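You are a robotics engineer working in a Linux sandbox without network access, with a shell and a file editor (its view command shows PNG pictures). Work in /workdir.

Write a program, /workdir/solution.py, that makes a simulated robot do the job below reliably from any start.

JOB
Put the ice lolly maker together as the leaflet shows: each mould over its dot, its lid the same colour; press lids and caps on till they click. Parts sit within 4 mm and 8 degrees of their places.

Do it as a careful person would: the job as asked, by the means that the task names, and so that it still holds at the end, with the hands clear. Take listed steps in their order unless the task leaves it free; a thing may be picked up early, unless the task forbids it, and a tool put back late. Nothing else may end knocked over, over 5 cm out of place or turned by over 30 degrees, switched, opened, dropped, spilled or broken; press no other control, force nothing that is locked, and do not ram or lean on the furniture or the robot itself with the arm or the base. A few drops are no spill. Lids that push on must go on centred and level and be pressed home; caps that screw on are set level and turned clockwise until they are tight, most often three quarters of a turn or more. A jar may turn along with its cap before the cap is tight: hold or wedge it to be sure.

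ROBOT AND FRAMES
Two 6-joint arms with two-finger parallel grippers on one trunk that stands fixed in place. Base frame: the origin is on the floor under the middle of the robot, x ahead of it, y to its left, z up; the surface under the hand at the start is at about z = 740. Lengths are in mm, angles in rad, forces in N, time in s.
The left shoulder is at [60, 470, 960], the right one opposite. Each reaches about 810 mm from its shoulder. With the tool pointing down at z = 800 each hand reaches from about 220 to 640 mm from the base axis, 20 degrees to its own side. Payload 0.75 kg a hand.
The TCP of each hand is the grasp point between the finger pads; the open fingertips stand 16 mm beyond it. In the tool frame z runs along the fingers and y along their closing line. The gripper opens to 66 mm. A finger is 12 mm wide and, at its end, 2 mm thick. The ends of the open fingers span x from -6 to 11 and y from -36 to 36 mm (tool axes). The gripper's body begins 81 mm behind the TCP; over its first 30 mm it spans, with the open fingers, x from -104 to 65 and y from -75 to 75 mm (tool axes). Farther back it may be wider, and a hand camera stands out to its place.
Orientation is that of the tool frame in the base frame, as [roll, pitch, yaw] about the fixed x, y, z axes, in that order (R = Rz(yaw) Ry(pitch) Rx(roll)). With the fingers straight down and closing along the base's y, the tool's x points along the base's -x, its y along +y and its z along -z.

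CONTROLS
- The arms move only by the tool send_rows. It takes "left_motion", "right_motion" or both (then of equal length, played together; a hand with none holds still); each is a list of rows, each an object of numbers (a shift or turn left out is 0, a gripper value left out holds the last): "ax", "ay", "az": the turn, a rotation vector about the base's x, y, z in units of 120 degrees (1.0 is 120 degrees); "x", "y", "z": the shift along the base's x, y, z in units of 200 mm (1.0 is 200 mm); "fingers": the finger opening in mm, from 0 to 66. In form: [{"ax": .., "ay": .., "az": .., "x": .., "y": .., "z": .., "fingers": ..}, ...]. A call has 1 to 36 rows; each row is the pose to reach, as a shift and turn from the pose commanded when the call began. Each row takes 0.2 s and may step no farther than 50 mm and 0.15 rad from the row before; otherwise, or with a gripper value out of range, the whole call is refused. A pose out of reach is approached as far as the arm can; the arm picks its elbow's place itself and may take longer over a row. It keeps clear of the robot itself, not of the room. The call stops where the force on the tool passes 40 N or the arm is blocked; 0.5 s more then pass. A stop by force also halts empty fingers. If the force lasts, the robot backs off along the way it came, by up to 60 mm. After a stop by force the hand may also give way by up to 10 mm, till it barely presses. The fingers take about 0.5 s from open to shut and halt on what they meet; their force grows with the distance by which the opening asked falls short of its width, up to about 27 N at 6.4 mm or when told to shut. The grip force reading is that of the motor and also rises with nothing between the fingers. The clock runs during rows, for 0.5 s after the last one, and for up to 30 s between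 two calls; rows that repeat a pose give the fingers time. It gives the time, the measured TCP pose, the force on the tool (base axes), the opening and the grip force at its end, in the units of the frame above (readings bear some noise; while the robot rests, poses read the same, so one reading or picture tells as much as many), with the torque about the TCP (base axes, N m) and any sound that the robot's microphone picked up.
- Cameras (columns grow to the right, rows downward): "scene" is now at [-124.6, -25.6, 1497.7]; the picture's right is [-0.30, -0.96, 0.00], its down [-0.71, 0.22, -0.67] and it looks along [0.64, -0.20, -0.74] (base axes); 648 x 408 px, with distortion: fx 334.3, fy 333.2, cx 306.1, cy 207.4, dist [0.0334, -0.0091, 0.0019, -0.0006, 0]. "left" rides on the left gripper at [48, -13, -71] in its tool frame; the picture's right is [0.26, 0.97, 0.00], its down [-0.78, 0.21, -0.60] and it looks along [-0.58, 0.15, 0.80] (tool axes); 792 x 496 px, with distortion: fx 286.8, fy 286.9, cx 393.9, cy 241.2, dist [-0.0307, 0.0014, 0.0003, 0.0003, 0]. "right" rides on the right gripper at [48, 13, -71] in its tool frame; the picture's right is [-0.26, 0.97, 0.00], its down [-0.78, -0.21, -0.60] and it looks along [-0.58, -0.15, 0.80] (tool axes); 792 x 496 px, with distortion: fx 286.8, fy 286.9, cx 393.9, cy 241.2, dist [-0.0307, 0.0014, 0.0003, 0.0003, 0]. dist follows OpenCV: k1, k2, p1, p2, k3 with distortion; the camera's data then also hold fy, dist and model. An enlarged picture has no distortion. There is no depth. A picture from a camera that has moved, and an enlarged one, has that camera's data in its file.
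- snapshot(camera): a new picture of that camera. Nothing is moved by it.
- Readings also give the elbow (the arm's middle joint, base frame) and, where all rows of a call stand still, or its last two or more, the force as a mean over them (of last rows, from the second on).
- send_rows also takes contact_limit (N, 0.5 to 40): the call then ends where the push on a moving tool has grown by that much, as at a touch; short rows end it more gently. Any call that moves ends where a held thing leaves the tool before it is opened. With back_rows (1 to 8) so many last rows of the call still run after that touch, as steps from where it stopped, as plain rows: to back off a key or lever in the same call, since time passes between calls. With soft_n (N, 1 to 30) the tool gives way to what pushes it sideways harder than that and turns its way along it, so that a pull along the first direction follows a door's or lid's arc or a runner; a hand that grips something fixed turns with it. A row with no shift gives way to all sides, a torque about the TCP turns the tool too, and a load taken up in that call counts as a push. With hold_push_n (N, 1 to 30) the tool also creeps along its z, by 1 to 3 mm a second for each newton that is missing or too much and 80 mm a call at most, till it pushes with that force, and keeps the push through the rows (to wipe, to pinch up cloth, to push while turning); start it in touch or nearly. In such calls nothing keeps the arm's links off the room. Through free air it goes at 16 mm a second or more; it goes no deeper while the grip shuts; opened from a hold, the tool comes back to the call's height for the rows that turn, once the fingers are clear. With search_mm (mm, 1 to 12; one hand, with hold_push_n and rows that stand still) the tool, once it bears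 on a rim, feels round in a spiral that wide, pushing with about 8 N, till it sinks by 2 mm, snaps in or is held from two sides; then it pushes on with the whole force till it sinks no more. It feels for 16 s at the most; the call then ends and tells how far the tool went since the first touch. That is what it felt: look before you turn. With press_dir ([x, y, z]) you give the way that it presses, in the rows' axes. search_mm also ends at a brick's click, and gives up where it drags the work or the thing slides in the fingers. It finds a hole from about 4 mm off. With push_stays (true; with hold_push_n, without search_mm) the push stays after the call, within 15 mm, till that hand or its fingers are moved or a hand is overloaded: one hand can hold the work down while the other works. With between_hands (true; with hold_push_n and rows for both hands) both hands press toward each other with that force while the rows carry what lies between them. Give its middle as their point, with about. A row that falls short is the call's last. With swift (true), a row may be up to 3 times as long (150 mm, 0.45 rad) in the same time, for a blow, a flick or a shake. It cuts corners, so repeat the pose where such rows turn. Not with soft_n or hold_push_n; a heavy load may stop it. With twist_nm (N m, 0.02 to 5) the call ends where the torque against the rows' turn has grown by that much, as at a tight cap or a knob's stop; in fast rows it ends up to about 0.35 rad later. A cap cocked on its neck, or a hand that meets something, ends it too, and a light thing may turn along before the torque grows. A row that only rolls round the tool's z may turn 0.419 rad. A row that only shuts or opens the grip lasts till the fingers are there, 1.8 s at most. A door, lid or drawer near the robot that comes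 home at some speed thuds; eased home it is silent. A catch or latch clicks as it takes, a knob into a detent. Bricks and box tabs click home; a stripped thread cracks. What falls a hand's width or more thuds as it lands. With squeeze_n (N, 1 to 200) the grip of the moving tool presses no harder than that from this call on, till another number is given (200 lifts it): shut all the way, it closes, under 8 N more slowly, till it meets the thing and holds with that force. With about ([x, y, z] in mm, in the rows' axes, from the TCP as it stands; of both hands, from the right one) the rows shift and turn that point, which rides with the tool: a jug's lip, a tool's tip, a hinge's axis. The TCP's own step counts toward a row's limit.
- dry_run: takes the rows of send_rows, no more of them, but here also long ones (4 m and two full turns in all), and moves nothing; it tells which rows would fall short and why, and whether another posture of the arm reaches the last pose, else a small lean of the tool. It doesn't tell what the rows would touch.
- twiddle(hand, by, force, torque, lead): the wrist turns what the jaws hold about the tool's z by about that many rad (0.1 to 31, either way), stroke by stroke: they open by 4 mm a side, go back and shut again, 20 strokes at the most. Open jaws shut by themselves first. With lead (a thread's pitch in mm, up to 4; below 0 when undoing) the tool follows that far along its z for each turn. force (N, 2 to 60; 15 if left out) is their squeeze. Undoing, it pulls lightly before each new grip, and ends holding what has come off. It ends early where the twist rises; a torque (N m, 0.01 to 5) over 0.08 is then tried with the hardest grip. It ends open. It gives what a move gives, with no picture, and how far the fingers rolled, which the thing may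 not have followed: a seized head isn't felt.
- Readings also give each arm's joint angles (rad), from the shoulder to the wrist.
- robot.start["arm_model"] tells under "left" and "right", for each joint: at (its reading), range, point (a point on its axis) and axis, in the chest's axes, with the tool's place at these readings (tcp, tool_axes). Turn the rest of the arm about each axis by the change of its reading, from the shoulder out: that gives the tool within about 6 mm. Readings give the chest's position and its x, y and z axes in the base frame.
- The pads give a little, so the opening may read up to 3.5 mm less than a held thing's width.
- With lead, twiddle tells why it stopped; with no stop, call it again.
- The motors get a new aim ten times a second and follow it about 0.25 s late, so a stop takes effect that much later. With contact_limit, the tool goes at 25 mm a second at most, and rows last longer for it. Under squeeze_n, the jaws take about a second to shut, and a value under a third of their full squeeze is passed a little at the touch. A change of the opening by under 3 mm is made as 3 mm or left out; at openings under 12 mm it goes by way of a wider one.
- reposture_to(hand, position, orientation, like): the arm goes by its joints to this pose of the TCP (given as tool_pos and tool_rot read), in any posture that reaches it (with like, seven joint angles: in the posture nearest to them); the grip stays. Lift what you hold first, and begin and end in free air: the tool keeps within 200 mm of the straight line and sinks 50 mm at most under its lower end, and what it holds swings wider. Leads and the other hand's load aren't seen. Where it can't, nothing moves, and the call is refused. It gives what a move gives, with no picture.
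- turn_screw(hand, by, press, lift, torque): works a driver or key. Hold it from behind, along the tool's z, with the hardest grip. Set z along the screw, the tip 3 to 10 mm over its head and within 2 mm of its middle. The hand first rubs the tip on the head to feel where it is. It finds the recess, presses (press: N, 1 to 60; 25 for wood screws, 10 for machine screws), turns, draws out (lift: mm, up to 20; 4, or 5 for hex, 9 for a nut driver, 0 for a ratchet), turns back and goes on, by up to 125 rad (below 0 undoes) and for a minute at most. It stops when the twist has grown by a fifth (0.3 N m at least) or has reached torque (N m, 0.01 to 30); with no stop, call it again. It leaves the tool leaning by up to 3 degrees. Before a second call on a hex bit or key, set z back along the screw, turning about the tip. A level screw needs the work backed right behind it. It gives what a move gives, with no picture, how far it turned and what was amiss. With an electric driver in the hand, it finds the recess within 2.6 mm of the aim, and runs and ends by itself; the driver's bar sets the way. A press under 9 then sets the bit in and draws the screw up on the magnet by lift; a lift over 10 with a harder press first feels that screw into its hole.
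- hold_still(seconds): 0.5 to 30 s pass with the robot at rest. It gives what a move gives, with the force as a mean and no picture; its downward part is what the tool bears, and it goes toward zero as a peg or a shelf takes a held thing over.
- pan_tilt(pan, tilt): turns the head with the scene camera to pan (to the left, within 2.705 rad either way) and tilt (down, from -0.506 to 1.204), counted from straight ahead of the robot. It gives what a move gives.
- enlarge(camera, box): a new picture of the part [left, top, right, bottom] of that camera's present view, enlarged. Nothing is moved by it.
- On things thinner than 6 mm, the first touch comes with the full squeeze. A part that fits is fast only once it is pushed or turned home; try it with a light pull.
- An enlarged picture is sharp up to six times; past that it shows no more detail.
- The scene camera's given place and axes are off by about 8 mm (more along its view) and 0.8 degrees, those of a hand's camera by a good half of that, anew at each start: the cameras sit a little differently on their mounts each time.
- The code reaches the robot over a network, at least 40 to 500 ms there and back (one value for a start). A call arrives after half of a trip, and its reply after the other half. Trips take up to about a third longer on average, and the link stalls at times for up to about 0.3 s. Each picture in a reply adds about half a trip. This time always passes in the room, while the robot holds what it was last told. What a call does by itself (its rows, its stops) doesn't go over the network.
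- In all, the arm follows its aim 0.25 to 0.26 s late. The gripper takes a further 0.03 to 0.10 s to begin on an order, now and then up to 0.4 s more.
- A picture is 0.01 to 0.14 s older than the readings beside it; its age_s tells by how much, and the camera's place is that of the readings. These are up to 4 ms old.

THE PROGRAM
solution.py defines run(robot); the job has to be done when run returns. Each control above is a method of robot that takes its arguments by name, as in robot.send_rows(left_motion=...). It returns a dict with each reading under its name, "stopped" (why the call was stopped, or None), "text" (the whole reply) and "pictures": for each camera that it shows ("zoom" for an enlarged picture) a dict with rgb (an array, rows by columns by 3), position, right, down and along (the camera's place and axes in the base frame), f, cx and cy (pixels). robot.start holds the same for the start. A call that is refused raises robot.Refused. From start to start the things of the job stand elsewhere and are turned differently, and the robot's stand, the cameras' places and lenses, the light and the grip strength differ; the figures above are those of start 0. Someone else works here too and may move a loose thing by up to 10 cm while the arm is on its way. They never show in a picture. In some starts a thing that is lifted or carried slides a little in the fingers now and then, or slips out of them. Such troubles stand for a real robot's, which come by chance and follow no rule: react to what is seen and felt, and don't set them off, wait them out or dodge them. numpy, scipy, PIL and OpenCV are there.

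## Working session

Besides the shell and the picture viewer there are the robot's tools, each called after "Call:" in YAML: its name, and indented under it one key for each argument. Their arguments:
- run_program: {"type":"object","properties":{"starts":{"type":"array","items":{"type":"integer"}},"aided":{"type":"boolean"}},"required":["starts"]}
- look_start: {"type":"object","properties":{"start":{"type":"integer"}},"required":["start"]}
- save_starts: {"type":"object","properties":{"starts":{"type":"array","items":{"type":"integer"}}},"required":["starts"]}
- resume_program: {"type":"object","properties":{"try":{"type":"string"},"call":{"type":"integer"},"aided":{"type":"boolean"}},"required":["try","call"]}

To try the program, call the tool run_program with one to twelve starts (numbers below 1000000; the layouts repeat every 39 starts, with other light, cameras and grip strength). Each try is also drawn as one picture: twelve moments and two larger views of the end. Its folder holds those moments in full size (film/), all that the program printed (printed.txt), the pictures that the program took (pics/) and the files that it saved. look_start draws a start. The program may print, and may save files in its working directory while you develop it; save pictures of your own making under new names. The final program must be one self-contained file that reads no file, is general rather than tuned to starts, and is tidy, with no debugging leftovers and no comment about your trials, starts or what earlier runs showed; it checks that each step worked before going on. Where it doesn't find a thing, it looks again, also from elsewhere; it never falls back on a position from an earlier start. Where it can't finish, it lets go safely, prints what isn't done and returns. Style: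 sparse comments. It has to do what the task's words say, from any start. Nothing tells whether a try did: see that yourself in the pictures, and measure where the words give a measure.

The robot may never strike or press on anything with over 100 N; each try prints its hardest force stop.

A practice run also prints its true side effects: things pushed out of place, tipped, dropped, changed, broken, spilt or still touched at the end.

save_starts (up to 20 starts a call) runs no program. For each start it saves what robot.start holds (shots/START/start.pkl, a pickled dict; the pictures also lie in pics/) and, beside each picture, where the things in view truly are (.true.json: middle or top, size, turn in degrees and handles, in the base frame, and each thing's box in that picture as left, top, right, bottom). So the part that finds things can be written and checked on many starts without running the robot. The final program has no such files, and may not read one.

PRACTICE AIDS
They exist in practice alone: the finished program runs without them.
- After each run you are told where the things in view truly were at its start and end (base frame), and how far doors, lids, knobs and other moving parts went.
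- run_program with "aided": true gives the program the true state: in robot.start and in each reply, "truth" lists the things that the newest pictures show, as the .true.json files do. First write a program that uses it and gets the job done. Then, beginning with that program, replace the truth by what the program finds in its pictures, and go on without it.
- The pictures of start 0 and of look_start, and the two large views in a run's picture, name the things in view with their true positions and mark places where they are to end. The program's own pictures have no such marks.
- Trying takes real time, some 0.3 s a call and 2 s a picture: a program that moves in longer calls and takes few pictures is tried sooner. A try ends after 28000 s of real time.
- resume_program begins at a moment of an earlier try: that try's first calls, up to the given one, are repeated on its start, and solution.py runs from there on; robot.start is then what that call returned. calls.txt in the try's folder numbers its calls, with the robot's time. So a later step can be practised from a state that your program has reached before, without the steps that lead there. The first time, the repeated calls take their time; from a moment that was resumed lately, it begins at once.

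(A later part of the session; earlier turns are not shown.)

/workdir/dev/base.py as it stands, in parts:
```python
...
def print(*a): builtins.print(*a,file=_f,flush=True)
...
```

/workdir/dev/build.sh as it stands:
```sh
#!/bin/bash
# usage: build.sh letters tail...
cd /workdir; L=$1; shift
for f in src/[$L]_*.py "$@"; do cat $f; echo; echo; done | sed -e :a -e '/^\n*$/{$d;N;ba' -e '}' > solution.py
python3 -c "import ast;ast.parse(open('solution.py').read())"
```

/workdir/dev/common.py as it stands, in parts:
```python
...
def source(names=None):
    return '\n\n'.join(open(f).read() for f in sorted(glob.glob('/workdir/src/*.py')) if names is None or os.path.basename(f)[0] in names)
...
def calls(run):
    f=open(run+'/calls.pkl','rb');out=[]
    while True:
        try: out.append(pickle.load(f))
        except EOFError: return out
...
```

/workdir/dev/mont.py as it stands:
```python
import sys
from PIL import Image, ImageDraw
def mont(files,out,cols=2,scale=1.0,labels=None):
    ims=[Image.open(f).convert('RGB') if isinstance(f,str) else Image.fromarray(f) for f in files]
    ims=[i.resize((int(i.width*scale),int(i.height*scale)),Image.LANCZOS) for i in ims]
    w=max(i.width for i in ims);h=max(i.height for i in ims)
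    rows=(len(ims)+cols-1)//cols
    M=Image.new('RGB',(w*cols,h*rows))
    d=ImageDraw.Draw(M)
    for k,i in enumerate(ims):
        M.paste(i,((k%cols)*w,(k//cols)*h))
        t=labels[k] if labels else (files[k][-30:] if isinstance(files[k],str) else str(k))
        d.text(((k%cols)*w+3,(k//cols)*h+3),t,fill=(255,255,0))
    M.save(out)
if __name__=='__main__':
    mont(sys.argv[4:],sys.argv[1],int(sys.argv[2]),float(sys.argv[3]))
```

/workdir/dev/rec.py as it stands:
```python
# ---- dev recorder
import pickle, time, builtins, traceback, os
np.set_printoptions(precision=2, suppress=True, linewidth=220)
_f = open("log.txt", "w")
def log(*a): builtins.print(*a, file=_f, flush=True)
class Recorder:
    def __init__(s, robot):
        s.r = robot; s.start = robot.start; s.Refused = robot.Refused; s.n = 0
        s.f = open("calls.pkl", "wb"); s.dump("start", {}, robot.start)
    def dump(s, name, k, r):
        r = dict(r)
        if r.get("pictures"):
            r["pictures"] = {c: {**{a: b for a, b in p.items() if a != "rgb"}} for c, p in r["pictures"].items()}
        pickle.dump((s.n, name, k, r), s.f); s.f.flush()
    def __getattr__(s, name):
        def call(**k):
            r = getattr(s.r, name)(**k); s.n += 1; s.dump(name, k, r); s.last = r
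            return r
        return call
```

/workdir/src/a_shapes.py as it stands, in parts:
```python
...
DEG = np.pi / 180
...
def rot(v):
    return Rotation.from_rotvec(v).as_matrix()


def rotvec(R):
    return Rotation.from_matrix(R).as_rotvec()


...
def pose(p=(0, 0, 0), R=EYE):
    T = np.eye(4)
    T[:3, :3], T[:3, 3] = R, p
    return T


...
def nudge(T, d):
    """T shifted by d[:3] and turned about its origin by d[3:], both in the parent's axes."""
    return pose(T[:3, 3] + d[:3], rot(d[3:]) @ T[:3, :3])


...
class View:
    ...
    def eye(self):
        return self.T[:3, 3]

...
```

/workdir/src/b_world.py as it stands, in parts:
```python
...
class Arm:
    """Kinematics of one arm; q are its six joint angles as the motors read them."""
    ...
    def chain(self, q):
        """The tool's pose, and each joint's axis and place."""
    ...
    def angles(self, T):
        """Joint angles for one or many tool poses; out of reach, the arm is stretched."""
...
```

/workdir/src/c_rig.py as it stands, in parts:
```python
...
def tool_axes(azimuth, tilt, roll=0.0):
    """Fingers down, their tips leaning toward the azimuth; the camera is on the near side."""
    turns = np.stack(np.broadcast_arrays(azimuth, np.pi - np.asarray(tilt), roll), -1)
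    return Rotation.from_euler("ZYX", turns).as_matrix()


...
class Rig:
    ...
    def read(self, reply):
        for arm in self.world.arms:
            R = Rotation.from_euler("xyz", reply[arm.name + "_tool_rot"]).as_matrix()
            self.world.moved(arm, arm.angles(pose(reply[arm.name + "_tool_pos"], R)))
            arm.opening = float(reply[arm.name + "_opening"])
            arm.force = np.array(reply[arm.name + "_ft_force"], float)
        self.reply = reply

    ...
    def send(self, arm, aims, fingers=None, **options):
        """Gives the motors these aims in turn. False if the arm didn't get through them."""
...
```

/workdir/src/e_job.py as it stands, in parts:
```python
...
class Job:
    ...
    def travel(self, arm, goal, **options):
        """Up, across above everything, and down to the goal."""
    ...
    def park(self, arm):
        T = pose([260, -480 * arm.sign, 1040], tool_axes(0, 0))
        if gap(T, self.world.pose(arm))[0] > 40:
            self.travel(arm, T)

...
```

View /workdir/v/m.png

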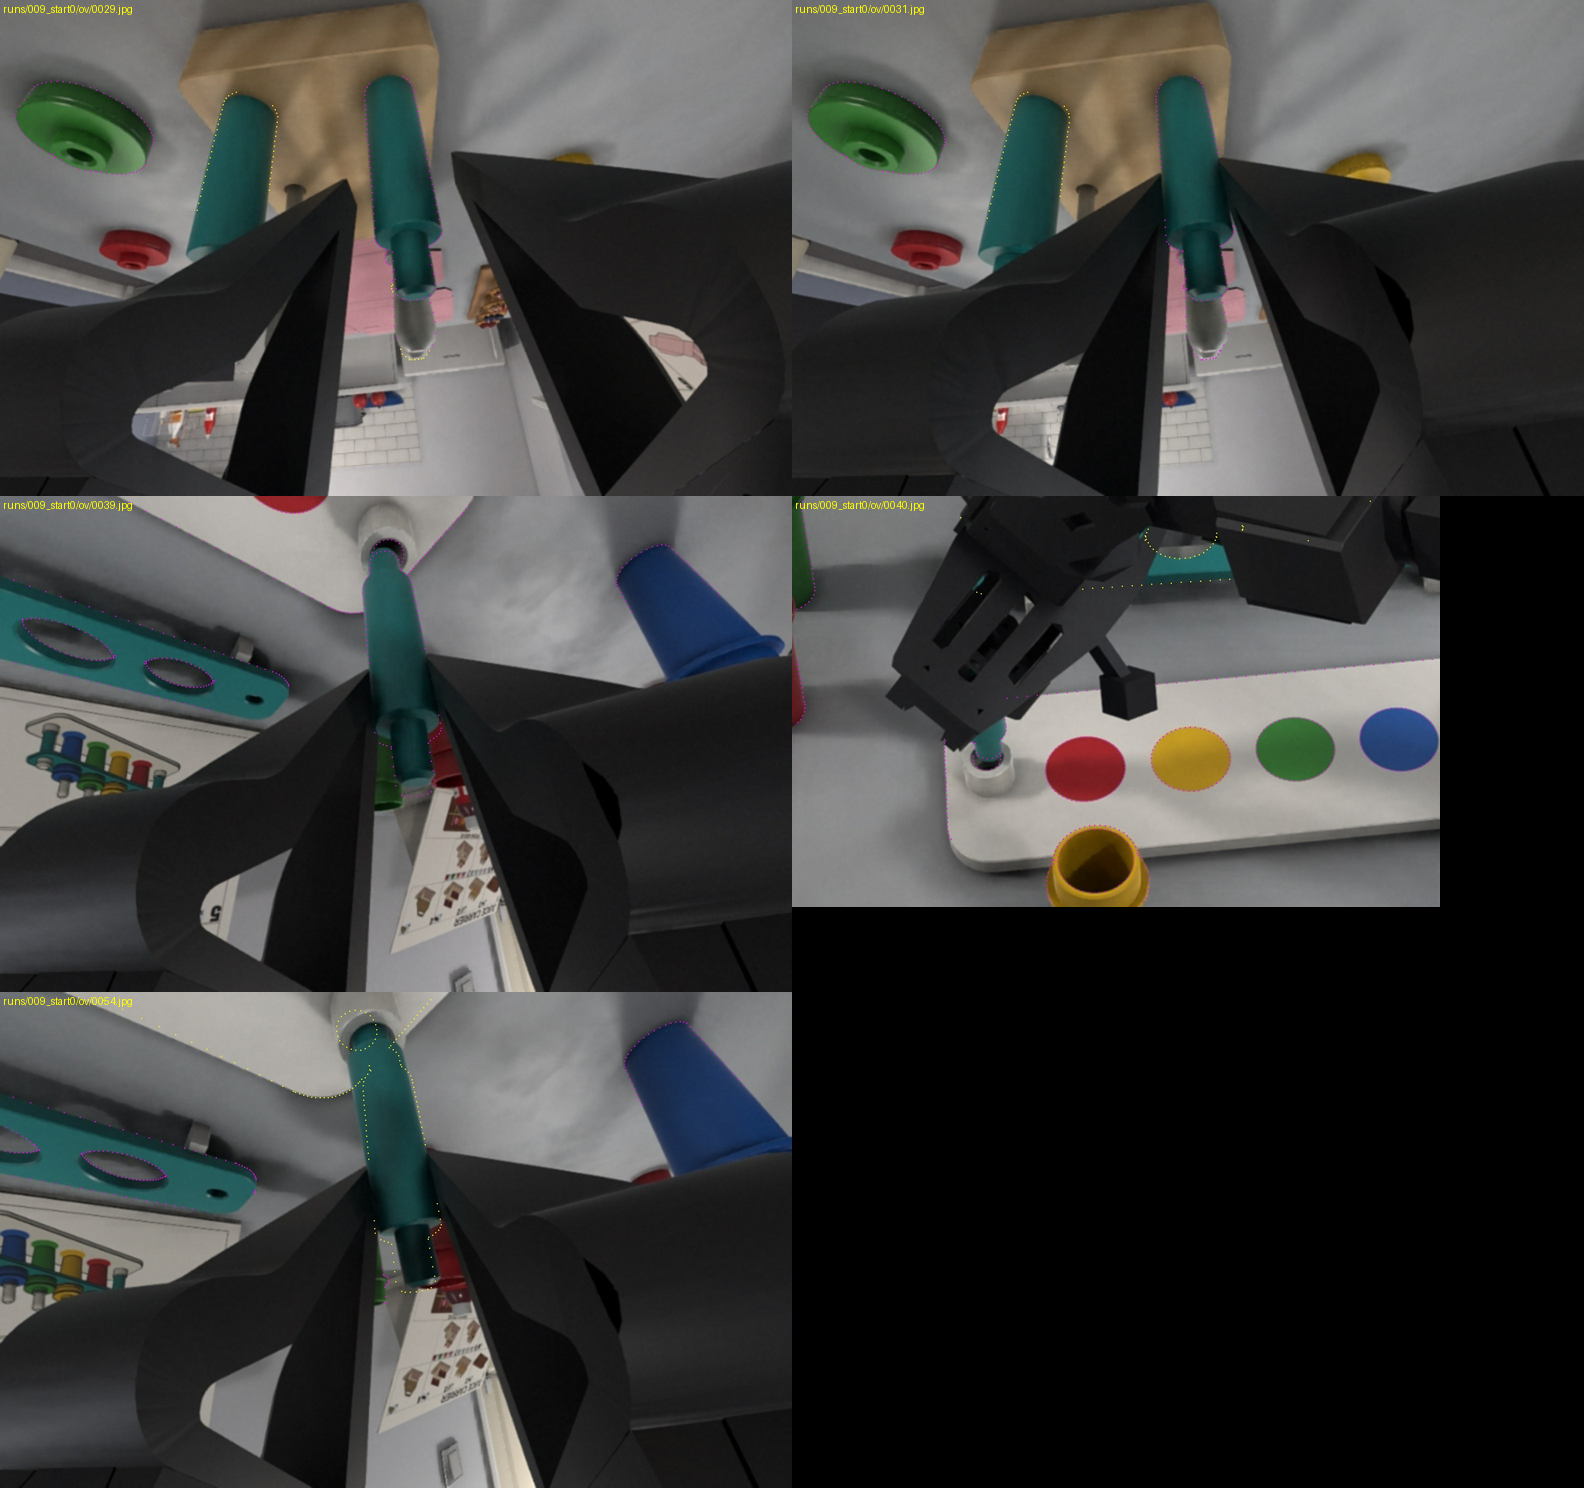

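```bash
cd /workdir && cat dev/servo.py dev/e2.py dev/stiff.py; python3 - <<'E'
import sys;sys.path.insert(0,'dev')
from common import *
exec(source('ab'))
C=calls('runs/009_start0');arm=Arm('right',slice(0,24))
def P(r): return pose(r['right_tool_pos'],Rotation.from_euler('xyz',r['right_tool_rot']).as_matrix())
cmd=P(C[0][3]);pc=arm.angles(cmd);pq=pc
for n,name,k,r in C[1:]:
    if name=='send_rows' and 'right_motion' in k:
        m=k['right_motion'][-1];cmd=nudge(cmd,np.array([m[a]*200 for a in 'xyz']+[m[a]*120*DEG for a in('ax','ay','az')]))
        c=arm.angles(cmd);q=arm.angles(P(r))
        if n>20:print(n,len(k['right_motion']),'dcmd',((c-pc)*1e3).round(),'dq',((q-pq)*1e3).round(),'slack',((c-q)*1e3).round())
        pc,pq=c,q
E
```

```text
from common import *
exec(source('abc'))
np.set_printoptions(precision=1,suppress=True,linewidth=200,formatter={'float':lambda x:f'{x:6.1f}'})
def toolpose(s,a): return pose(s[a+'_tool_pos'],Rotation.from_euler('xyz',s[a+'_tool_rot']).as_matrix())
C=calls(sys.argv[1]);w=World()
for arm in w.arms:
    a=arm.name;T=toolpose(C[0][3],a);print(a,C[0][3][a+'_tool_rot']);q0=arm.angles(T);T[:3,:3]=tool_axes(0,0);qc0=arm.angles(T)
    for n,name,k,r in C[1:]:
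        rows=k.get(a+'_motion')
        if not rows: continue
        x=rows[-1];T=nudge(T,np.r_[[x[c]*200 for c in'xyz'],[x[c]*120*DEG for c in('ax','ay','az')]])
        q=arm.angles(toolpose(r,a));qj=np.delete(r[a+'_joint angles'],2);qc=arm.angles(T)
        print(n,len(rows),'dcmd',((qc-qc0)*1e3).clip(-99,99),'dq',((q-q0)*1e3).clip(-99,99),'e',(qc-q)*1e3);q0=q;qc0=qc
def run(robot):
    robot=Recorder(robot);w=World();rig=Rig(robot,w);arm=w.arms[1]
    np.set_printoptions(formatter={'float':lambda x:f'{x:5.1f}'})
    rig.swing(arm,pose([400,-170,900],tool_axes(50*DEG,20*DEG)),900)
    aim=arm.q+arm.slack
    for j,s in((0,3),(1,7),(2,5),(4,4)):
        q0=arm.q.copy();a0=aim.copy();p0=np.array(robot.last['right_tool_pos']);j0=np.delete(robot.last['right_joint angles'],2)
        for d in [1]*4+[-1]*8+[1]*6:
            arm.slack=aim-arm.q;aim=aim+np.eye(6)[j]*d*s/1000;rig.send(arm,[aim])
            log(j+1,f'{(aim-a0)[j]*1e3:5.0f}',(arm.q-q0)*1e3,(np.delete(robot.last['right_joint angles'],2)-j0)*1e3,np.array(robot.last['right_tool_pos'])-p0)
import sys;sys.path.insert(0,'dev')
from kin0 import *
for run,a in(('runs/005_start0','right'),('runs/004_start0','right'),('runs/004_start0','left')):
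    q,qc,tau,g=series(run,a,0);e=qc-q
    print(run,a,len(q))
    for j in range(6):
        X=np.c_[e[:,j],g[:,j],np.ones(len(e))];c=np.linalg.lstsq(X,tau[:,j],rcond=None)[0]
        print('  J',j+1,c,'res',(tau[:,j]-X@c).std().round(3),'tau std',tau[:,j].std().round(3),'e mean/std mrad',(e[:,j].mean()*1e3).round(1),(e[:,j].std()*1e3).round(1))
21 31 dcmd [  663.  1292. -1066.  -356.    67.  2221.] dq [  675.  1285. -1053.  -386.    68.  2233.] slack [ -6.   3.   7.  12. -17.   2.]
23 4 dcmd [-13.  10.  71.  12. -92.  35.] dq [ -9.  12.  68.  10. -88.  34.] slack [-10.   1.  10.  14. -21.   4.]
25 2 dcmd [ 8.  3.  3. -0. -9.  3.] dq [  1.  -1.  11.  -1. -15.  11.] slack [ -4.   6.   2.  14. -15.  -4.]
26 2 dcmd [  4.   4. -22.   0.  17. -12.] dq [  5.   1.  -6.   1.   3. -12.] slack [ -4.   9. -14.  13.  -1.  -4.]
27 5 dcmd [ -0.  61.  48.  -9. -90.  41.] dq [  1.  54.  44.  -2. -86.  40.] slack [ -5.  15. -11.   6.  -6.  -4.]
28 4 dcmd [  0.   9. -27.  -5.  16.   0.] dq [  2.  16. -24. -11.  15.   4.] slack [ -7.   8. -14.  12.  -4.  -8.]
30 3 dcmd [0. 0. 0. 0. 0. 0.] dq [ 0.  1. -1.  0.  0. -0.] slack [ -7.   7. -13.  12.  -5.  -8.]
32 5 dcmd [ -0. -76. -26.   7.  63. -25.] dq [ -1. -38. -38.   4.  73. -32.] slack [ -6. -31.  -1.  15. -14.  -1.]
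33 36 dcmd [  344.   182.  -674.   331.   -59. -1886.] dq [  332.   153.  -674.   358.   -69. -1886.] slack [  5.  -2.  -1. -12.  -5.  -1.]
34 15 dcmd [  73.   40.  281.   58. -429. -348.] dq [  74.   55.  277.   62. -429. -356.] slack [  4. -17.   3. -16.  -5.   6.]
37 4 dcmd [  11. -121.  181.  -44. -196.   22.] dq [   8.  -99.  173.  -36. -185.    9.] slack [  7. -40.  11. -24. -16.  19.]
38 4 dcmd [  2.  40.  18.  -0. -16.   4.] dq [  1.  -0.  38.  -3. -33.   5.] slack [  8.   1.  -8. -22.   1.  18.]
41 2 dcmd [  2.   5. -13.   5.   0.   0.] dq [ 1.  1. -4.  8.  3. -6.] slack [  9.   5. -17. -25.  -2.  25.]
42 2 dcmd [ 0.  6. -5. -0. -3.  3.] dq [  0.   9. -12.   1.   5.   1.] slack [  8.   2. -10. -26.  -9.  27.]
43 2 dcmd [ -0. -38.  13.  -6.  -6.   0.] dq [  0.  -4.   9.  -5. -17.   3.] slack [  8. -32.  -5. -27.   2.  24.]
44 2 dcmd [-7. 37. -7.  1. 14. -1.] dq [ 0.  2. -1. -4. 12.  8.] slack [  1.   3. -11. -23.   4.  15.]
45 2 dcmd [-1.  0.  0.  6. -8. -9.] dq [  0.   5. -11.  -0.   8.   0.] slack [  0.  -3.   0. -17. -12.   6.]
46 3 dcmd [ -1.   8.  17.   5. -26.  -8.] dq [ -2.   0.   9.  13. -36. -24.] slack [  1.   5.   8. -25.  -2.  23.]
47 3 dcmd [  7.  15.   9.  -5. -24.   4.] dq [  2.   9.  17.  -2. -28.   3.] slack [  6.  11.   0. -27.   2.  23.]
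48 2 dcmd [ 0.  6.  2. -0. -8.  0.] dq [-0.  0.  1.  1. -3.  2.] slack [  6.  17.   2. -28.  -4.  22.]
49 2 dcmd [ 0.  6.  2. -0. -8.  0.] dq [ 0.  0.  1. -0. -4.  0.] slack [  5.  23.   3. -28.  -8.  22.]
50 2 dcmd [  0.   9.   2.  -0. -12.   1.] dq [  1.   3.  -2.   1. -13.  -2.] slack [  5.  29.   8. -30.  -7.  24.]
51 2 dcmd [  0.  10.   2.  -1. -12.   1.] dq [  2.   1.   5.  -2. -20.   0.] slack [  3.  37.   5. -29.   2.  25.]
52 2 dcmd [  0.  13.   2.  -1. -15.   1.] dq [  1.   3.  -1.   1. -14.  -4.] slack [  2.  47.   7. -31.   1.  29.]
53 2 dcmd [  0.  14.   0.  -1. -14.   1.] dq [  3.   5.  -1.  -2. -19.  -1.] slack [ -1.  56.   9. -30.   5.  31.]
55 2 dcmd [  1. -62. -11.   3.  76.  -2.] dq [-5. -8. -2. -0. 73.  8.] slack [  5.   2.  -1. -27.   8.  21.]
56 3 dcmd [0. 0. 0. 0. 0. 0.] dq [-1. -0.  5.  0.  6. -1.] slack [  5.   2.  -6. -27.   2.  22.]
```

```bash
cd /workdir && ls runs/00[3-8]*/ | head -60 | tr '\n' ' '; for r in runs/00[3-8]*; do echo $r $(wc -l < $r/log.txt); done; cut -c1-46 runs/008_start0/log.txt | paste - - - - | head -20
```

```text
runs/003_start0/: calls.txt film film.png log.pkl pics printed.txt solution.py  runs/004_start0/: calls.txt film film.png log.pkl pics printed.txt solution.py  runs/005_start0/: calls.txt film film.png log.pkl log.txt pics printed.txt solution.py  runs/006_start0/: calls.txt film film.png log.pkl log.txt pics printed.txt solution.py  runs/007_start3/: calls.pkl calls.txt film film.png log.txt mosaic.pkl pics printed.txt solution.py  runs/007_start9/: calls.pkl calls.txt film film.png log.txt mosaic.pkl pics printed.txt solution.py  runs/003_start0
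runs/004_start0
runs/005_start0 82
runs/006_start0 28
runs/007_start3 31
runs/007_start9 31
runs/008_start0 72
1     3 [ -0.8   0.5  -0.7   9.8  -1.0 -15.7] 	1     6 [ -0.0  -0.4   0.2   5.0  -1.9  -8.6] 	1     9 [  0.5  -0.7   0.3   5.7  -1.5 -13.2] 	1    12 [  3.7  -1.8   2.6   6.2  -3.7 -13.5] 
1     9 [  3.4  -1.9   2.0   6.8  -1.8 -16.1] 	1     6 [  2.8  -2.5   2.5   5.6  -2.0 -13.0] 	1     3 [  1.0  -4.3   4.3   5.9  -2.9 -13.1] 	1     0 [ -0.9  -3.9   3.1   3.4  -1.5 -12.8] 
1    -3 [ -3.9  -3.7   3.1   3.3  -2.7 -11.9] 	1    -6 [ -5.5  -3.7   2.4   3.1  -1.0 -12.2] 	1    -9 [ -8.6  -5.3   4.5   2.6  -3.8  -9.1] 	1   -12 [-13.3  -5.0   3.6   3.8  -3.0 -12.6] 
1    -9 [-13.5  -5.1   3.0   3.8  -2.2 -12.7] 	1    -6 [-11.7  -5.3   3.0   1.4  -2.5  -6.4] 	1    -3 [ -8.0  -5.2   3.2  -0.3  -3.2  -1.6] 	1     0 [ -5.5  -6.2   3.4  -2.2  -2.7  -2.5] 
1     3 [ -3.0  -6.1   2.6  -2.5  -2.0  -1.7] 	1     6 [ -2.8  -7.2   4.0   7.1  -2.6 -11.6] 	2     7 [ -0.4  -0.2   0.5   3.5  -1.7  -5.0] 	2    14 [  3.1   0.7  -1.1  -3.3   1.9   4.6] 
2    21 [  2.1   3.2  -0.6  -1.2  -3.9   1.7] 	2    28 [  4.6   9.7   0.7  -5.5  -4.5   8.7] 	2    21 [  4.6   9.7   1.8  -1.0   0.6  -1.3] 	2    14 [  4.4  10.1   0.8  -0.4   3.4  -1.9] 
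2     7 [  4.6   9.5   1.7  -1.3  -2.3  -1.1] 	2     0 [  4.6   8.1   0.0   2.0  -0.7  -3.4] 	2    -7 [  4.5   1.2   0.9   0.1  -2.1  -2.6] 	2   -14 [  4.2  -1.7  -0.1  -2.0   5.7  -0.9] 
2   -21 [  4.8 -12.3  -0.5  -2.1   2.3  -3.4] 	2   -28 [  4.4 -21.8  -2.0  -1.1   1.3   0.9] 	2   -21 [  4.1 -22.7  -0.7   0.7  -2.9  -0.8] 	2   -14 [  4.4 -22.5  -1.7   0.6  -0.1  -2.3] 
2    -7 [  4.5 -22.6  -1.1  -2.2  -1.0  -3.0] 	2     0 [  4.1 -18.0  -0.0   4.2  -0.5  -8.5] 	2     7 [  4.8  -9.9   0.4   0.4   0.4   1.1] 	2    14 [  4.5  -5.5   0.3   0.3  -1.9   0.5] 
3     5 [ -0.1   3.6   0.9  -0.6   2.5   0.1] 	3    10 [  0.1   3.4   7.7  -1.2   1.9  -1.5] 	3    15 [  0.4   4.1  16.9  -3.7  -5.3  -1.1] 	3    20 [ -1.0   4.1  20.9   5.3  -3.7 -10.4] 
3    15 [ -1.2   4.3  20.9   5.5   3.5 -10.5] 	3    10 [ -1.1   4.7  19.9  -7.1   2.6   5.8] 	3     5 [ -1.0   4.1  13.0  -0.5   4.2   3.2] 	3     0 [ -0.9   4.9  11.8  -1.6  -0.8   4.1] 
3    -5 [  0.6   3.9   3.5  -3.0  -1.0   7.1] 	3   -10 [  1.2   6.1  -4.8 -11.5   3.8  14.6] 	3   -15 [  1.0   5.9  -9.8   2.4   4.5  -4.3] 	3   -20 [  0.7   7.2 -16.7  -8.9   5.0  12.8] 
3   -15 [  0.4   8.1 -18.3  -3.5   4.7   0.0] 	3   -10 [  0.5   7.9 -10.4  -2.0  -2.9  -2.6] 	3    -5 [  1.5   7.8 -10.0  -0.8  -1.0  -1.6] 	3     0 [  1.2   8.4  -0.9   2.0  -1.0  -5.6] 
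3     5 [  1.5   8.2   2.4  -6.1  -0.5   7.3] 	3    10 [  0.7   8.0   5.8  -0.5   0.3   2.1] 	5     4 [ -0.2   0.7   3.8  -1.1   2.5  -1.4] 	5     8 [  0.0   0.2   4.8  -3.4   3.7   0.5] 
5    12 [  0.0   0.1   5.5  -0.1  13.0  -3.7] 	5    16 [  0.0   0.1   5.5  -0.1  13.0  -3.7] 	5    12 [ -0.0  -0.1   6.2  -0.0  12.5  -3.8] 	5     8 [ -0.2   0.1   5.9   0.0  12.7  -4.0] 
5     4 [ -0.2  -0.1   6.0  -5.5  10.8  -2.7] 	5     0 [  0.4   0.6   5.3  -1.8   5.2  -2.3] 	5    -4 [  0.2   0.8   5.0  -1.8   5.3  -2.5] 	5    -8 [ -0.3   0.7   5.3  -0.7  -8.1  -6.9] 
5   -12 [ -0.3   0.8   5.4  -0.7  -8.4  -6.9] 	5   -16 [ -0.5   0.9   5.0  -0.7  -8.0  -7.1] 	5   -12 [ -0.5   0.9   5.0  -0.7  -8.0  -7.1] 	5    -8 [ -0.4   1.3   4.4  -0.7  -7.8  -7.0] 
5    -4 [ -0.5   1.0   5.1  -0.6  -8.3  -7.1] 	5     0 [ -0.6   1.0   6.5   1.4   0.1  -7.7] 	5     4 [ -0.4   0.9   6.9   1.3  -0.4  -7.5] 	5     8 [ -0.4   0.5   7.4  -1.7   4.2  -6.1] bash: runs/003_start0/log.txt: No such file or directory
bash: runs/004_start0/log.txt: No such file or directory
```

```bash
cd /workdir && cat > dev/e4.py <<'E'
def run(robot):
    robot=Recorder(robot);job=Job(robot);w=job.world;rig=job.rig;arm=w.arms[1]
    try: go(robot,job,w,rig,arm)
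    except Exception: log(traceback.format_exc())
def go(robot,job,w,rig,arm):
    np.set_printoptions(formatter={'float':lambda x:f'{x:5.1f}'})
    job.park(w.arms[0])
    job.travel(arm,pose([400,-20,920],tool_axes(50*DEG,15*DEG)))
    aim=arm.q+arm.slack
    for mode in ({'soft_n':30},{'contact_limit':40},{'twist_nm':5},'rep'):
      log(mode)
      for j,s in((2,5),(4,3)):
        q0=arm.q.copy();a0=aim.copy()
        for d in [1]*4+[-1]*7+[1]*3:
            arm.slack=aim-arm.q;aim=aim+np.eye(6)[j]*d*s/1000;t0=rig.reply['time_s']
            try:
                if mode=='rep':
                    T=arm.chain(aim)[0]
                    rig.read(robot.reposture_to(hand='right',position=T[:3,3].tolist(),orientation=Rotation.from_matrix(T[:3,:3]).as_euler('xyz').tolist(),like=np.insert(aim,2,0).tolist()))
                else: rig.send(arm,[aim],**mode)
            except robot.Refused as e: log('refused',e);break
            log(j+1,f'{(aim-a0)[j]*1e3:4.0f}',(arm.q-q0)*1e3,round(rig.reply['time_s']-t0,1),rig.reply['stopped'] or '')
      log(rig.reply['text'][:200])
E
dev/build.sh abcde dev/rec.py dev/e4.py
```

```text
(no output)
```

Call:
run_program:
  starts: [0]
  aided: true

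```text
start 0: the program ran to its end; ended at 134 s after 114 calls; force stops 0; side effects: none; picture: runs/010_start0/film.png
truly, at the start (base frame, mm): lolly stand base middle [404.0, -16.0, 754.0], turned -83.0 degrees; mould plate middle [536.0, -10.0, 757.0], turned -85.0 degrees; stand post middle [445.0, -245.0, 793.0], turned -97.0 degrees; stand post middle [495.0, -251.0, 793.0], turned -97.0 degrees; red lolly mould middle [439.0, 203.0, 784.0], turned -131.0 degrees; lolly stick middle [439.0, -289.0, 795.0], turned -97.0 degrees; yellow lolly mould middle [298.0, 44.0, 784.0], turned 167.0 degrees; lolly stick middle [434.0, -334.0, 795.0], turned -97.0 degrees; green lolly mould middle [512.0, 207.0, 784.0], turned 94.0 degrees; lolly stick middle [489.0, -296.0, 795.0], turned -97.0 degrees; blue lolly mould middle [307.0, 220.0, 784.0], turned -66.0 degrees; lolly stick middle [483.0, -340.0, 795.0], turned -97.0 degrees; post cap middle [307.0, -62.0, 748.0], turned -80.0 degrees; post cap middle [258.0, 150.0, 748.0], turned -128.0 degrees; red mould lid middle [278.0, -342.0, 750.0], turned -144.0 degrees; yellow mould lid middle [595.0, -358.0, 750.0], turned 102.0 degrees
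truly, at the end (base frame, mm): lolly stand base middle [404.0, -16.0, 754.0], turned -83.0 degrees; mould plate middle [536.0, -10.0, 757.0], turned -85.0 degrees; stand post middle [445.0, -245.0, 793.0], turned -97.0 degrees; stand post middle [495.0, -251.0, 793.0], turned -97.0 degrees; red lolly mould middle [439.0, 203.0, 784.0], turned -131.0 degrees; lolly stick middle [439.0, -289.0, 795.0], turned -97.0 degrees; yellow lolly mould middle [298.0, 44.0, 784.0], turned 167.0 degrees; lolly stick middle [434.0, -334.0, 795.0], turned -97.0 degrees; green lolly mould middle [512.0, 207.0, 784.0], turned 94.0 degrees; lolly stick middle [489.0, -296.0, 795.0], turned -97.0 degrees; blue lolly mould middle [307.0, 220.0, 784.0], turned -66.0 degrees; lolly stick middle [483.0, -340.0, 795.0], turned -97.0 degrees; post cap middle [307.0, -62.0, 748.0], turned -80.0 degrees; post cap middle [258.0, 150.0, 748.0], turned -128.0 degrees; red mould lid middle [278.0, -342.0, 750.0], turned -144.0 degrees; yellow mould lid middle [595.0, -358.0, 750.0], turned 102.0 degrees
```

```bash
cd /workdir; grep -v -E '^(left|right|time)' runs/010_start0/log.txt | paste - - | cut -c1-200
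```

```text
{'soft_n': 30}	3    5 [  0.7  -1.4   3.2  -2.9  -5.6   2.9] 1.1 
3   10 [  1.1   1.8   1.3  -2.8  -3.0   3.3] 1.1 	3   15 [  1.3   2.0   7.5  -2.9  -4.5   4.6] 1.2 
3   20 [  1.5   2.2   8.7  -2.9  -5.8   4.8] 1.2 	3   15 [  1.6   2.0   9.8  -2.7  -1.7   4.8] 1.1 
3   10 [  1.3   4.7   3.5  -4.8   2.1   5.5] 1.2 	3    5 [  0.9   5.4   2.2  -3.2   0.6  -1.5] 1.2 
3    0 [  1.4   4.5  -3.4  -3.7   0.0  -0.9] 1.1 	3   -5 [  1.5   5.3  -5.1  -3.7   0.9  -0.8] 1.2 
3  -10 [  1.1   5.5  -8.7  -1.8  -4.7  -2.1] 1.3 	3  -15 [  1.5   6.4 -20.6  -2.9  -0.7   0.6] 1.1 
3  -10 [  1.8   5.9 -16.3  -2.9  -4.5   0.9] 1.2 	3   -5 [  2.1   6.2 -14.2  -0.2  -6.0   1.9] 1.1 
3    0 [  1.4   5.7  -8.8  -2.5  -5.8   0.5] 1.2 	5    3 [  0.1  -0.3   1.4   0.3   5.9   0.1] 1.1 
5    6 [  0.1   0.5   0.1   0.4   7.4   0.0] 1.2 	5    9 [  0.2  -0.2   3.0   0.3   5.1   0.1] 1.1 
5   12 [  0.4   1.7  -0.1   1.0  19.3   0.2] 1.2 	5    9 [  0.3   0.9   1.4   0.8  14.7   0.1] 1.1 
5    6 [  0.3   1.0   1.5   0.8  14.5   0.1] 1.3 	5    3 [  0.2   1.5   0.8   0.7  11.7   0.0] 1.2 
5    0 [  0.1   2.1   0.1   0.7  11.8  -0.0] 1.1 	5   -3 [  0.5   1.0   2.4   0.3   5.5   0.4] 1.2 
5   -6 [  0.8   1.5   1.7   0.0   1.8   0.9] 1.1 	5   -9 [ -0.1   2.5   0.4   2.4  -1.0  -1.2] 1.3 
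5   -6 [ -0.1   3.1  -0.4   2.4  -0.8  -1.2] 1.1 	5   -3 [  0.1   2.4   5.2   0.1  -4.6   0.1] 1.1 
5    0 [  0.9   1.7   6.4   3.5  -1.2  -0.6] 1.2 	lef
{'contact_limit': 40}	3    5 [ -0.2  -0.4   0.8   0.1   0.5  -0.2] 1.2 
3   10 [ -0.2   0.4   5.5  -5.6   4.4   0.5] 1.2 	3   15 [ -0.9   1.1   8.7   0.1   4.2  -1.7] 1.2 
3   20 [ -0.4   0.2  23.0  -2.2  -2.0   0.8] 1.1 	3   15 [ -0.5   0.2  21.8  -2.0   2.1   0.7] 1.2 
3   10 [ -0.4   1.1  15.2   0.1   4.7  -0.2] 1.2 	3    5 [  0.2   0.2   5.1  -0.6   6.7   0.6] 1.2 
3    0 [ -0.0   0.9  -4.9  -1.8  12.1   0.9] 1.2 	3   -5 [ -0.2   1.0 -11.9  -0.9  13.9   0.3] 1.2 
3  -10 [ -1.1   1.2 -17.4   1.3  14.2  -1.6] 1.1 	3  -15 [ -0.3   1.3 -19.9   1.6   4.6  -1.2] 1.2 
3  -10 [ -0.1   0.4 -16.8  -0.6   3.4   0.1] 1.2 	3   -5 [ -1.1   2.1 -15.9  -2.7  10.0  -1.8] 1.1 
3    0 [ -1.0   1.9 -14.0  -2.7   8.2  -1.7] 1.2 	5    3 [  0.8  -0.5   8.9   2.8  -3.6   1.5] 1.3 
5    6 [  0.4   0.1   7.7   2.4  -1.9  -0.6] 1.1 	5    9 [  0.6  -0.4  10.1   2.1  -2.8   0.7] 1.2 
5   12 [  0.6  -0.3  10.7  -3.3  10.8   1.3] 1.1 	5    9 [  0.6   0.1   9.3  -3.3  11.7   1.3] 1.2 
5    6 [  0.7   0.8   7.5  -3.4  12.9   1.4] 1.1 	5    3 [  0.8  -0.4   9.1  -1.5   0.4  -0.4] 1.2 
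5    0 [  1.1  -0.4   9.0  -1.6   0.4  -0.1] 1.2 	5   -3 [  1.1  -0.4   9.0  -1.6   0.4  -0.1] 1.2 
5   -6 [  1.4  -0.4   9.4  -2.3  -1.9   2.4] 1.2 	5   -9 [  1.1   0.5   8.5  -0.5 -14.0   1.2] 1.1 
5   -6 [  1.3   1.0  10.7  -0.7 -12.7   2.6] 1.2 	5   -3 [  1.4  -0.5  14.2  -2.5 -11.6   2.5] 1.1 
5    0 [  1.5   0.7  11.8  -2.5  -8.3   2.6] 1.2 	{'twist_nm': 5}
3    5 [ -0.2  -0.1   1.0   4.4   1.9  -1.2] 1.2 	3   10 [ -0.2  -0.5   5.7   4.9   2.6  -2.3] 1.1 
3   15 [ -0.1  -1.0  13.9   2.9  -0.1  -1.3] 1.2 	3   20 [ -0.2  -0.5  19.3   1.7   5.2  -2.6] 1.2 
3   15 [ -0.3  -0.9  19.6   1.8   5.3  -2.8] 1.1 	3   10 [ -0.2  -0.7  17.4   3.5   3.1  -2.6] 1.2 
3    5 [  0.0  -0.1   5.6   3.0   9.4  -1.2] 1.2 	3    0 [ -0.7  -1.6   3.8   6.2   6.6  -3.3] 1.2 
3   -5 [ -0.3  -0.7  -4.7   6.2  10.2  -3.9] 1.1 	3  -10 [ -0.6  -0.6  -4.9   8.6   6.2  -6.4] 1.2 
3  -15 [ -0.5  -1.0  -7.0   6.4   3.9  -6.4] 1.2 	3  -10 [ -0.5  -0.5  -8.5   6.3   3.8  -6.3] 1.1 
3   -5 [ -0.3  -1.2  -6.8   5.1   1.8  -5.6] 1.2 	3    0 [ -0.7  -0.8  -1.6   5.8   2.3  -7.2] 1.2 
5    3 [  0.4   0.6  -0.5  -5.1   1.0  12.3] 1.1 	5    6 [  0.6  -0.5   2.4  -5.1  -0.8  12.6] 1.4 
5    9 [  0.4   0.3   6.4  -5.1   5.5   6.7] 1.2 	5   12 [  0.3   0.4   6.1  -7.0  12.8   7.5] 1.2 
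5    9 [  0.7   0.3  -3.9  -6.2  17.8   7.4] 1.1 	5    6 [  0.8   0.6  -4.4  -6.2  18.0   7.6] 1.2 
5    3 [  1.3  -0.4  -2.6  -7.7  13.3   8.6] 1.1 	5    0 [  1.1   1.0  -2.7  -6.5   2.0   9.8] 1.2 
5   -3 [  1.2   0.8  -2.1  -6.5   1.5   9.9] 1.1 	5   -6 [  1.2   1.0  -1.7  -6.5   0.9   9.9] 1.2 
5   -9 [  1.2   0.9  -1.9  -6.5   1.2   9.9] 1.2 	5   -6 [  1.2   0.9  -1.9  -6.5   1.2   9.9] 1.1 
5   -3 [  1.4   0.7  -1.3  -6.5   0.8  10.1] 1.1 	5    0 [  1.1  -0.7   5.9  -6.4  -4.0   9.8] 1.2 
lef	rep
3    5 [ -0.0  16.7  -3.6   2.3   6.9  -5.7] 1.0 	3   10 [ -0.5  15.6   9.5   3.3   1.8  -8.5] 1.0 
3   15 [  0.2  16.2  10.8   2.7   3.0  -5.6] 1.0 	3   20 [ -0.3  17.0  18.5   3.3   3.5  -6.2] 1.0 
3   15 [ -0.2  16.9  19.5   3.3   3.6  -6.2] 0.9 	3   10 [ -0.1  17.5  17.7   3.3   4.8  -6.1] 1.1 
3    5 [  0.1  16.1  10.5   2.9   6.3  -5.8] 1.0 	3    0 [  0.2  18.0  -0.5   2.6   9.5  -5.5] 1.0 
3   -5 [  0.3  17.6  -0.9   2.5   8.2  -5.4] 1.0 	3  -10 [  0.1  18.0 -10.8   2.2  10.8  -5.6] 1.0 
3  -15 [ -0.0  18.3 -11.3   2.2  11.0  -5.7] 1.0 	3  -10 [ -0.5  17.9 -10.9   4.3   3.9  -7.2] 1.1 
3   -5 [ -0.1  18.2  -2.6   2.2   0.4  -5.7] 1.0 	3    0 [ -0.1  18.0   1.9   0.5  -1.9  -7.0] 1.0 
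5    3 [ -0.3  -0.5   3.6   1.9  -0.1   0.8] 0.9 	5    6 [  0.2   0.3   2.2   1.9   2.5   1.3] 1.0 
5    9 [ -0.2  -0.2   2.3  -1.0   9.9   2.3] 0.9 	5   12 [ -0.3  -0.5   2.9  -1.0   9.7   2.2] 1.0 
5    9 [ -0.1  -0.7   3.4  -1.0   9.3   2.4] 1.0 	5    6 [  0.6  -0.5   2.3  -3.3  13.3   4.1] 0.9 
5    3 [  0.6   0.0   1.4  -3.3  13.7   4.0] 1.0 	5    0 [  0.8   0.6   0.1  -3.3  14.4   4.3] 0.9 
5   -3 [  0.6   0.8   0.6  -1.5   3.7   3.3] 1.0 	5   -6 [  0.6   0.9   0.8  -1.6   3.4   3.3] 1.0 
5   -9 [  0.6   0.6   1.0  -1.6   2.4   3.3] 0.9 	5   -6 [  0.7   0.9   0.5  -1.6   2.6   3.4] 1.0 
5   -3 [  0.9   2.4  -2.2  -2.7   1.9   3.1] 0.9 	5    0 [  0.8   2.3  -1.3  -2.6   1.1   3.0] 1.0 
```

```bash
cd /workdir && cat > dev/quant.py <<'E'
from common import *
exec(source('abc'))
def toolpose(s,a): return pose(s[a+'_tool_pos'],Rotation.from_euler('xyz',s[a+'_tool_rot']).as_matrix())
arm=Arm('right',slice(0,24));D=[]
for run in ('runs/008_start0','runs/010_start0'):
    C=calls(run);a='right';T=toolpose(C[0][3],a);T[:3,:3]=tool_axes(0,0)
    for n,name,k,r in C[1:]:
        if name=='reposture_to': T=pose(k['position'],Rotation.from_euler('xyz',k['orientation']).as_matrix())
        elif k.get('right_motion'):
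            x=k['right_motion'][-1];T=nudge(T,np.r_[[x[c]*200 for c in'xyz'],[x[c]*120*DEG for c in('ax','ay','az')]])
        else: continue
        D.append((run[5:8]+name[0],n,T,arm.angles(toolpose(r,a)),arm.angles(T)))
g=np.array([d[0] for d in D]);E=np.array([d[3]-d[4] for d in D])
def demean(A):
    A=A.copy()
    for k in set(g): A[g==k]-=np.median(A[g==k],0)
    return A
E=demean(E);print(E.std(0)*1e3)
def rep(name,f):
    Pq=demean(np.array([arm.angles(pose(d[2][:3,3],f(d[2][:3,:3])))-d[4] for d in D]))
    c=[np.corrcoef(Pq[:,j],E[:,j])[0,1] for j in(2,3,4,5)]
    return np.mean(c),name,np.round(c,2)
out=[]
for s in [.005,.01,.02,.25*DEG,.5*DEG,DEG,2*np.pi/256,2*np.pi/512,2*np.pi/1024,2*np.pi/3/256,2*np.pi/3/128]:
    q=lambda v:np.round(v/s)*s
    out+=[rep(f'euler{s:.4f}',lambda R:Rotation.from_euler('xyz',q(Rotation.from_matrix(R).as_euler('xyz'))).as_matrix()),
      rep(f'rv{s:.4f}',lambda R:rot(q(rotvec(R)))),rep(f'quat{s:.4f}',lambda R:Rotation.from_quat(q(Rotation.from_matrix(R).as_quat())).as_matrix()),
      rep(f'mat{s:.4f}',lambda R:Rotation.from_matrix(q(R)).as_matrix())]
for o in sorted(out,key=lambda o:-np.nan_to_num(o[0]))[:5]:print(o)
for d,e in list(zip(D,E))[-28:]:print(d[1],Rotation.from_matrix(d[2][:3,:3]).as_euler('xyz').round(4).tolist(),(e*1e3).round())
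E
python3 dev/quant.py 2>&1 | grep -v -i warn
```

```text
[1.19 6.1  3.56 2.76 4.12 3.64]
(np.float64(0.1310097186705913), 'euler0.0245', array([0.1 , 0.16, 0.11, 0.15]))
(np.float64(0.11938164291577541), 'quat0.0061', array([ 0.01,  0.26, -0.01,  0.22]))
(np.float64(0.09384812486945607), 'mat0.0082', array([0.09, 0.15, 0.03, 0.12]))
(np.float64(0.08618275851338135), 'quat0.0100', array([0.11, 0.06, 0.1 , 0.07]))
(np.float64(0.08376105407396958), 'quat0.0200', array([0.06, 0.12, 0.06, 0.08]))
87 [3.1331, 0.2422, -2.2557] [ -0.  -1. -11.   0.   3.  -0.]
88 [3.1333, 0.2372, -2.2557] [-1. -2. -3.  1. -2. -3.]
89 [3.1335, 0.2322, -2.2556] [ 0. -2. -7.  1. -1. -0.]
90 [3.1337, 0.2272, -2.2556] [-0. -1. -4.  1. -1. -1.]
91 [3.1335, 0.2322, -2.2556] [-0. -1.  2.  1. -1. -1.]
92 [3.1333, 0.2372, -2.2557] [-0. -0.  5.  1.  0. -1.]
93 [3.1331, 0.2422, -2.2557] [ 0. -2.  3.  1.  2. -0.]
94 [3.1329, 0.2472, -2.2558] [ 0.  0. -3.  0.  5.  0.]
95 [3.1327, 0.2522, -2.2558] [ 0. -0.  2.  0.  4.  0.]
96 [3.1324, 0.2572, -2.2559] [ 0.  0. -3.  0.  6. -0.]
97 [3.1322, 0.2622, -2.256] [-0.  0.  1.  0.  7. -0.]
98 [3.1324, 0.2572, -2.2559] [-1. -0. -3.  2. -0. -2.]
99 [3.1327, 0.2522, -2.2558] [-0.  0. -0. -0. -4. -0.]
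100 [3.1329, 0.2472, -2.2558] [-0.  0. -1. -2. -6. -1.]
101 [3.133, 0.2442, -2.2558] [-0. -1.  3.  0. -9. -1.]
102 [3.1331, 0.2412, -2.2557] [ -0.   0.   2.   0. -10.  -0.]
103 [3.1333, 0.2382, -2.2557] [-0. -0.  2. -3. -5.  1.]
104 [3.1334, 0.2352, -2.2557] [-0. -0.  2. -3. -8.  1.]
105 [3.1333, 0.2382, -2.2557] [-0. -1.  3. -3. -6.  1.]
106 [3.1331, 0.2412, -2.2557] [ 0. -0.  2. -5.  1.  3.]
107 [3.133, 0.2442, -2.2558] [ 0.  0.  1. -5.  5.  3.]
108 [3.1329, 0.2472, -2.2558] [ 1.  1. -1. -5.  8.  3.]
109 [3.1327, 0.2502, -2.2558] [ 0.  1. -0. -3.  1.  2.]
110 [3.1326, 0.2532, -2.2558] [ 0.  1.  0. -3.  3.  2.]
111 [3.1325, 0.2562, -2.2559] [ 0.  1.  0. -3.  5.  2.]
112 [3.1326, 0.2532, -2.2558] [ 0.  1. -0. -3.  2.  2.]
113 [3.1327, 0.2502, -2.2558] [ 1.  2. -3. -4. -1.  2.]
114 [3.1329, 0.2472, -2.2558] [ 1.  2. -2. -4. -5.  2.]
```

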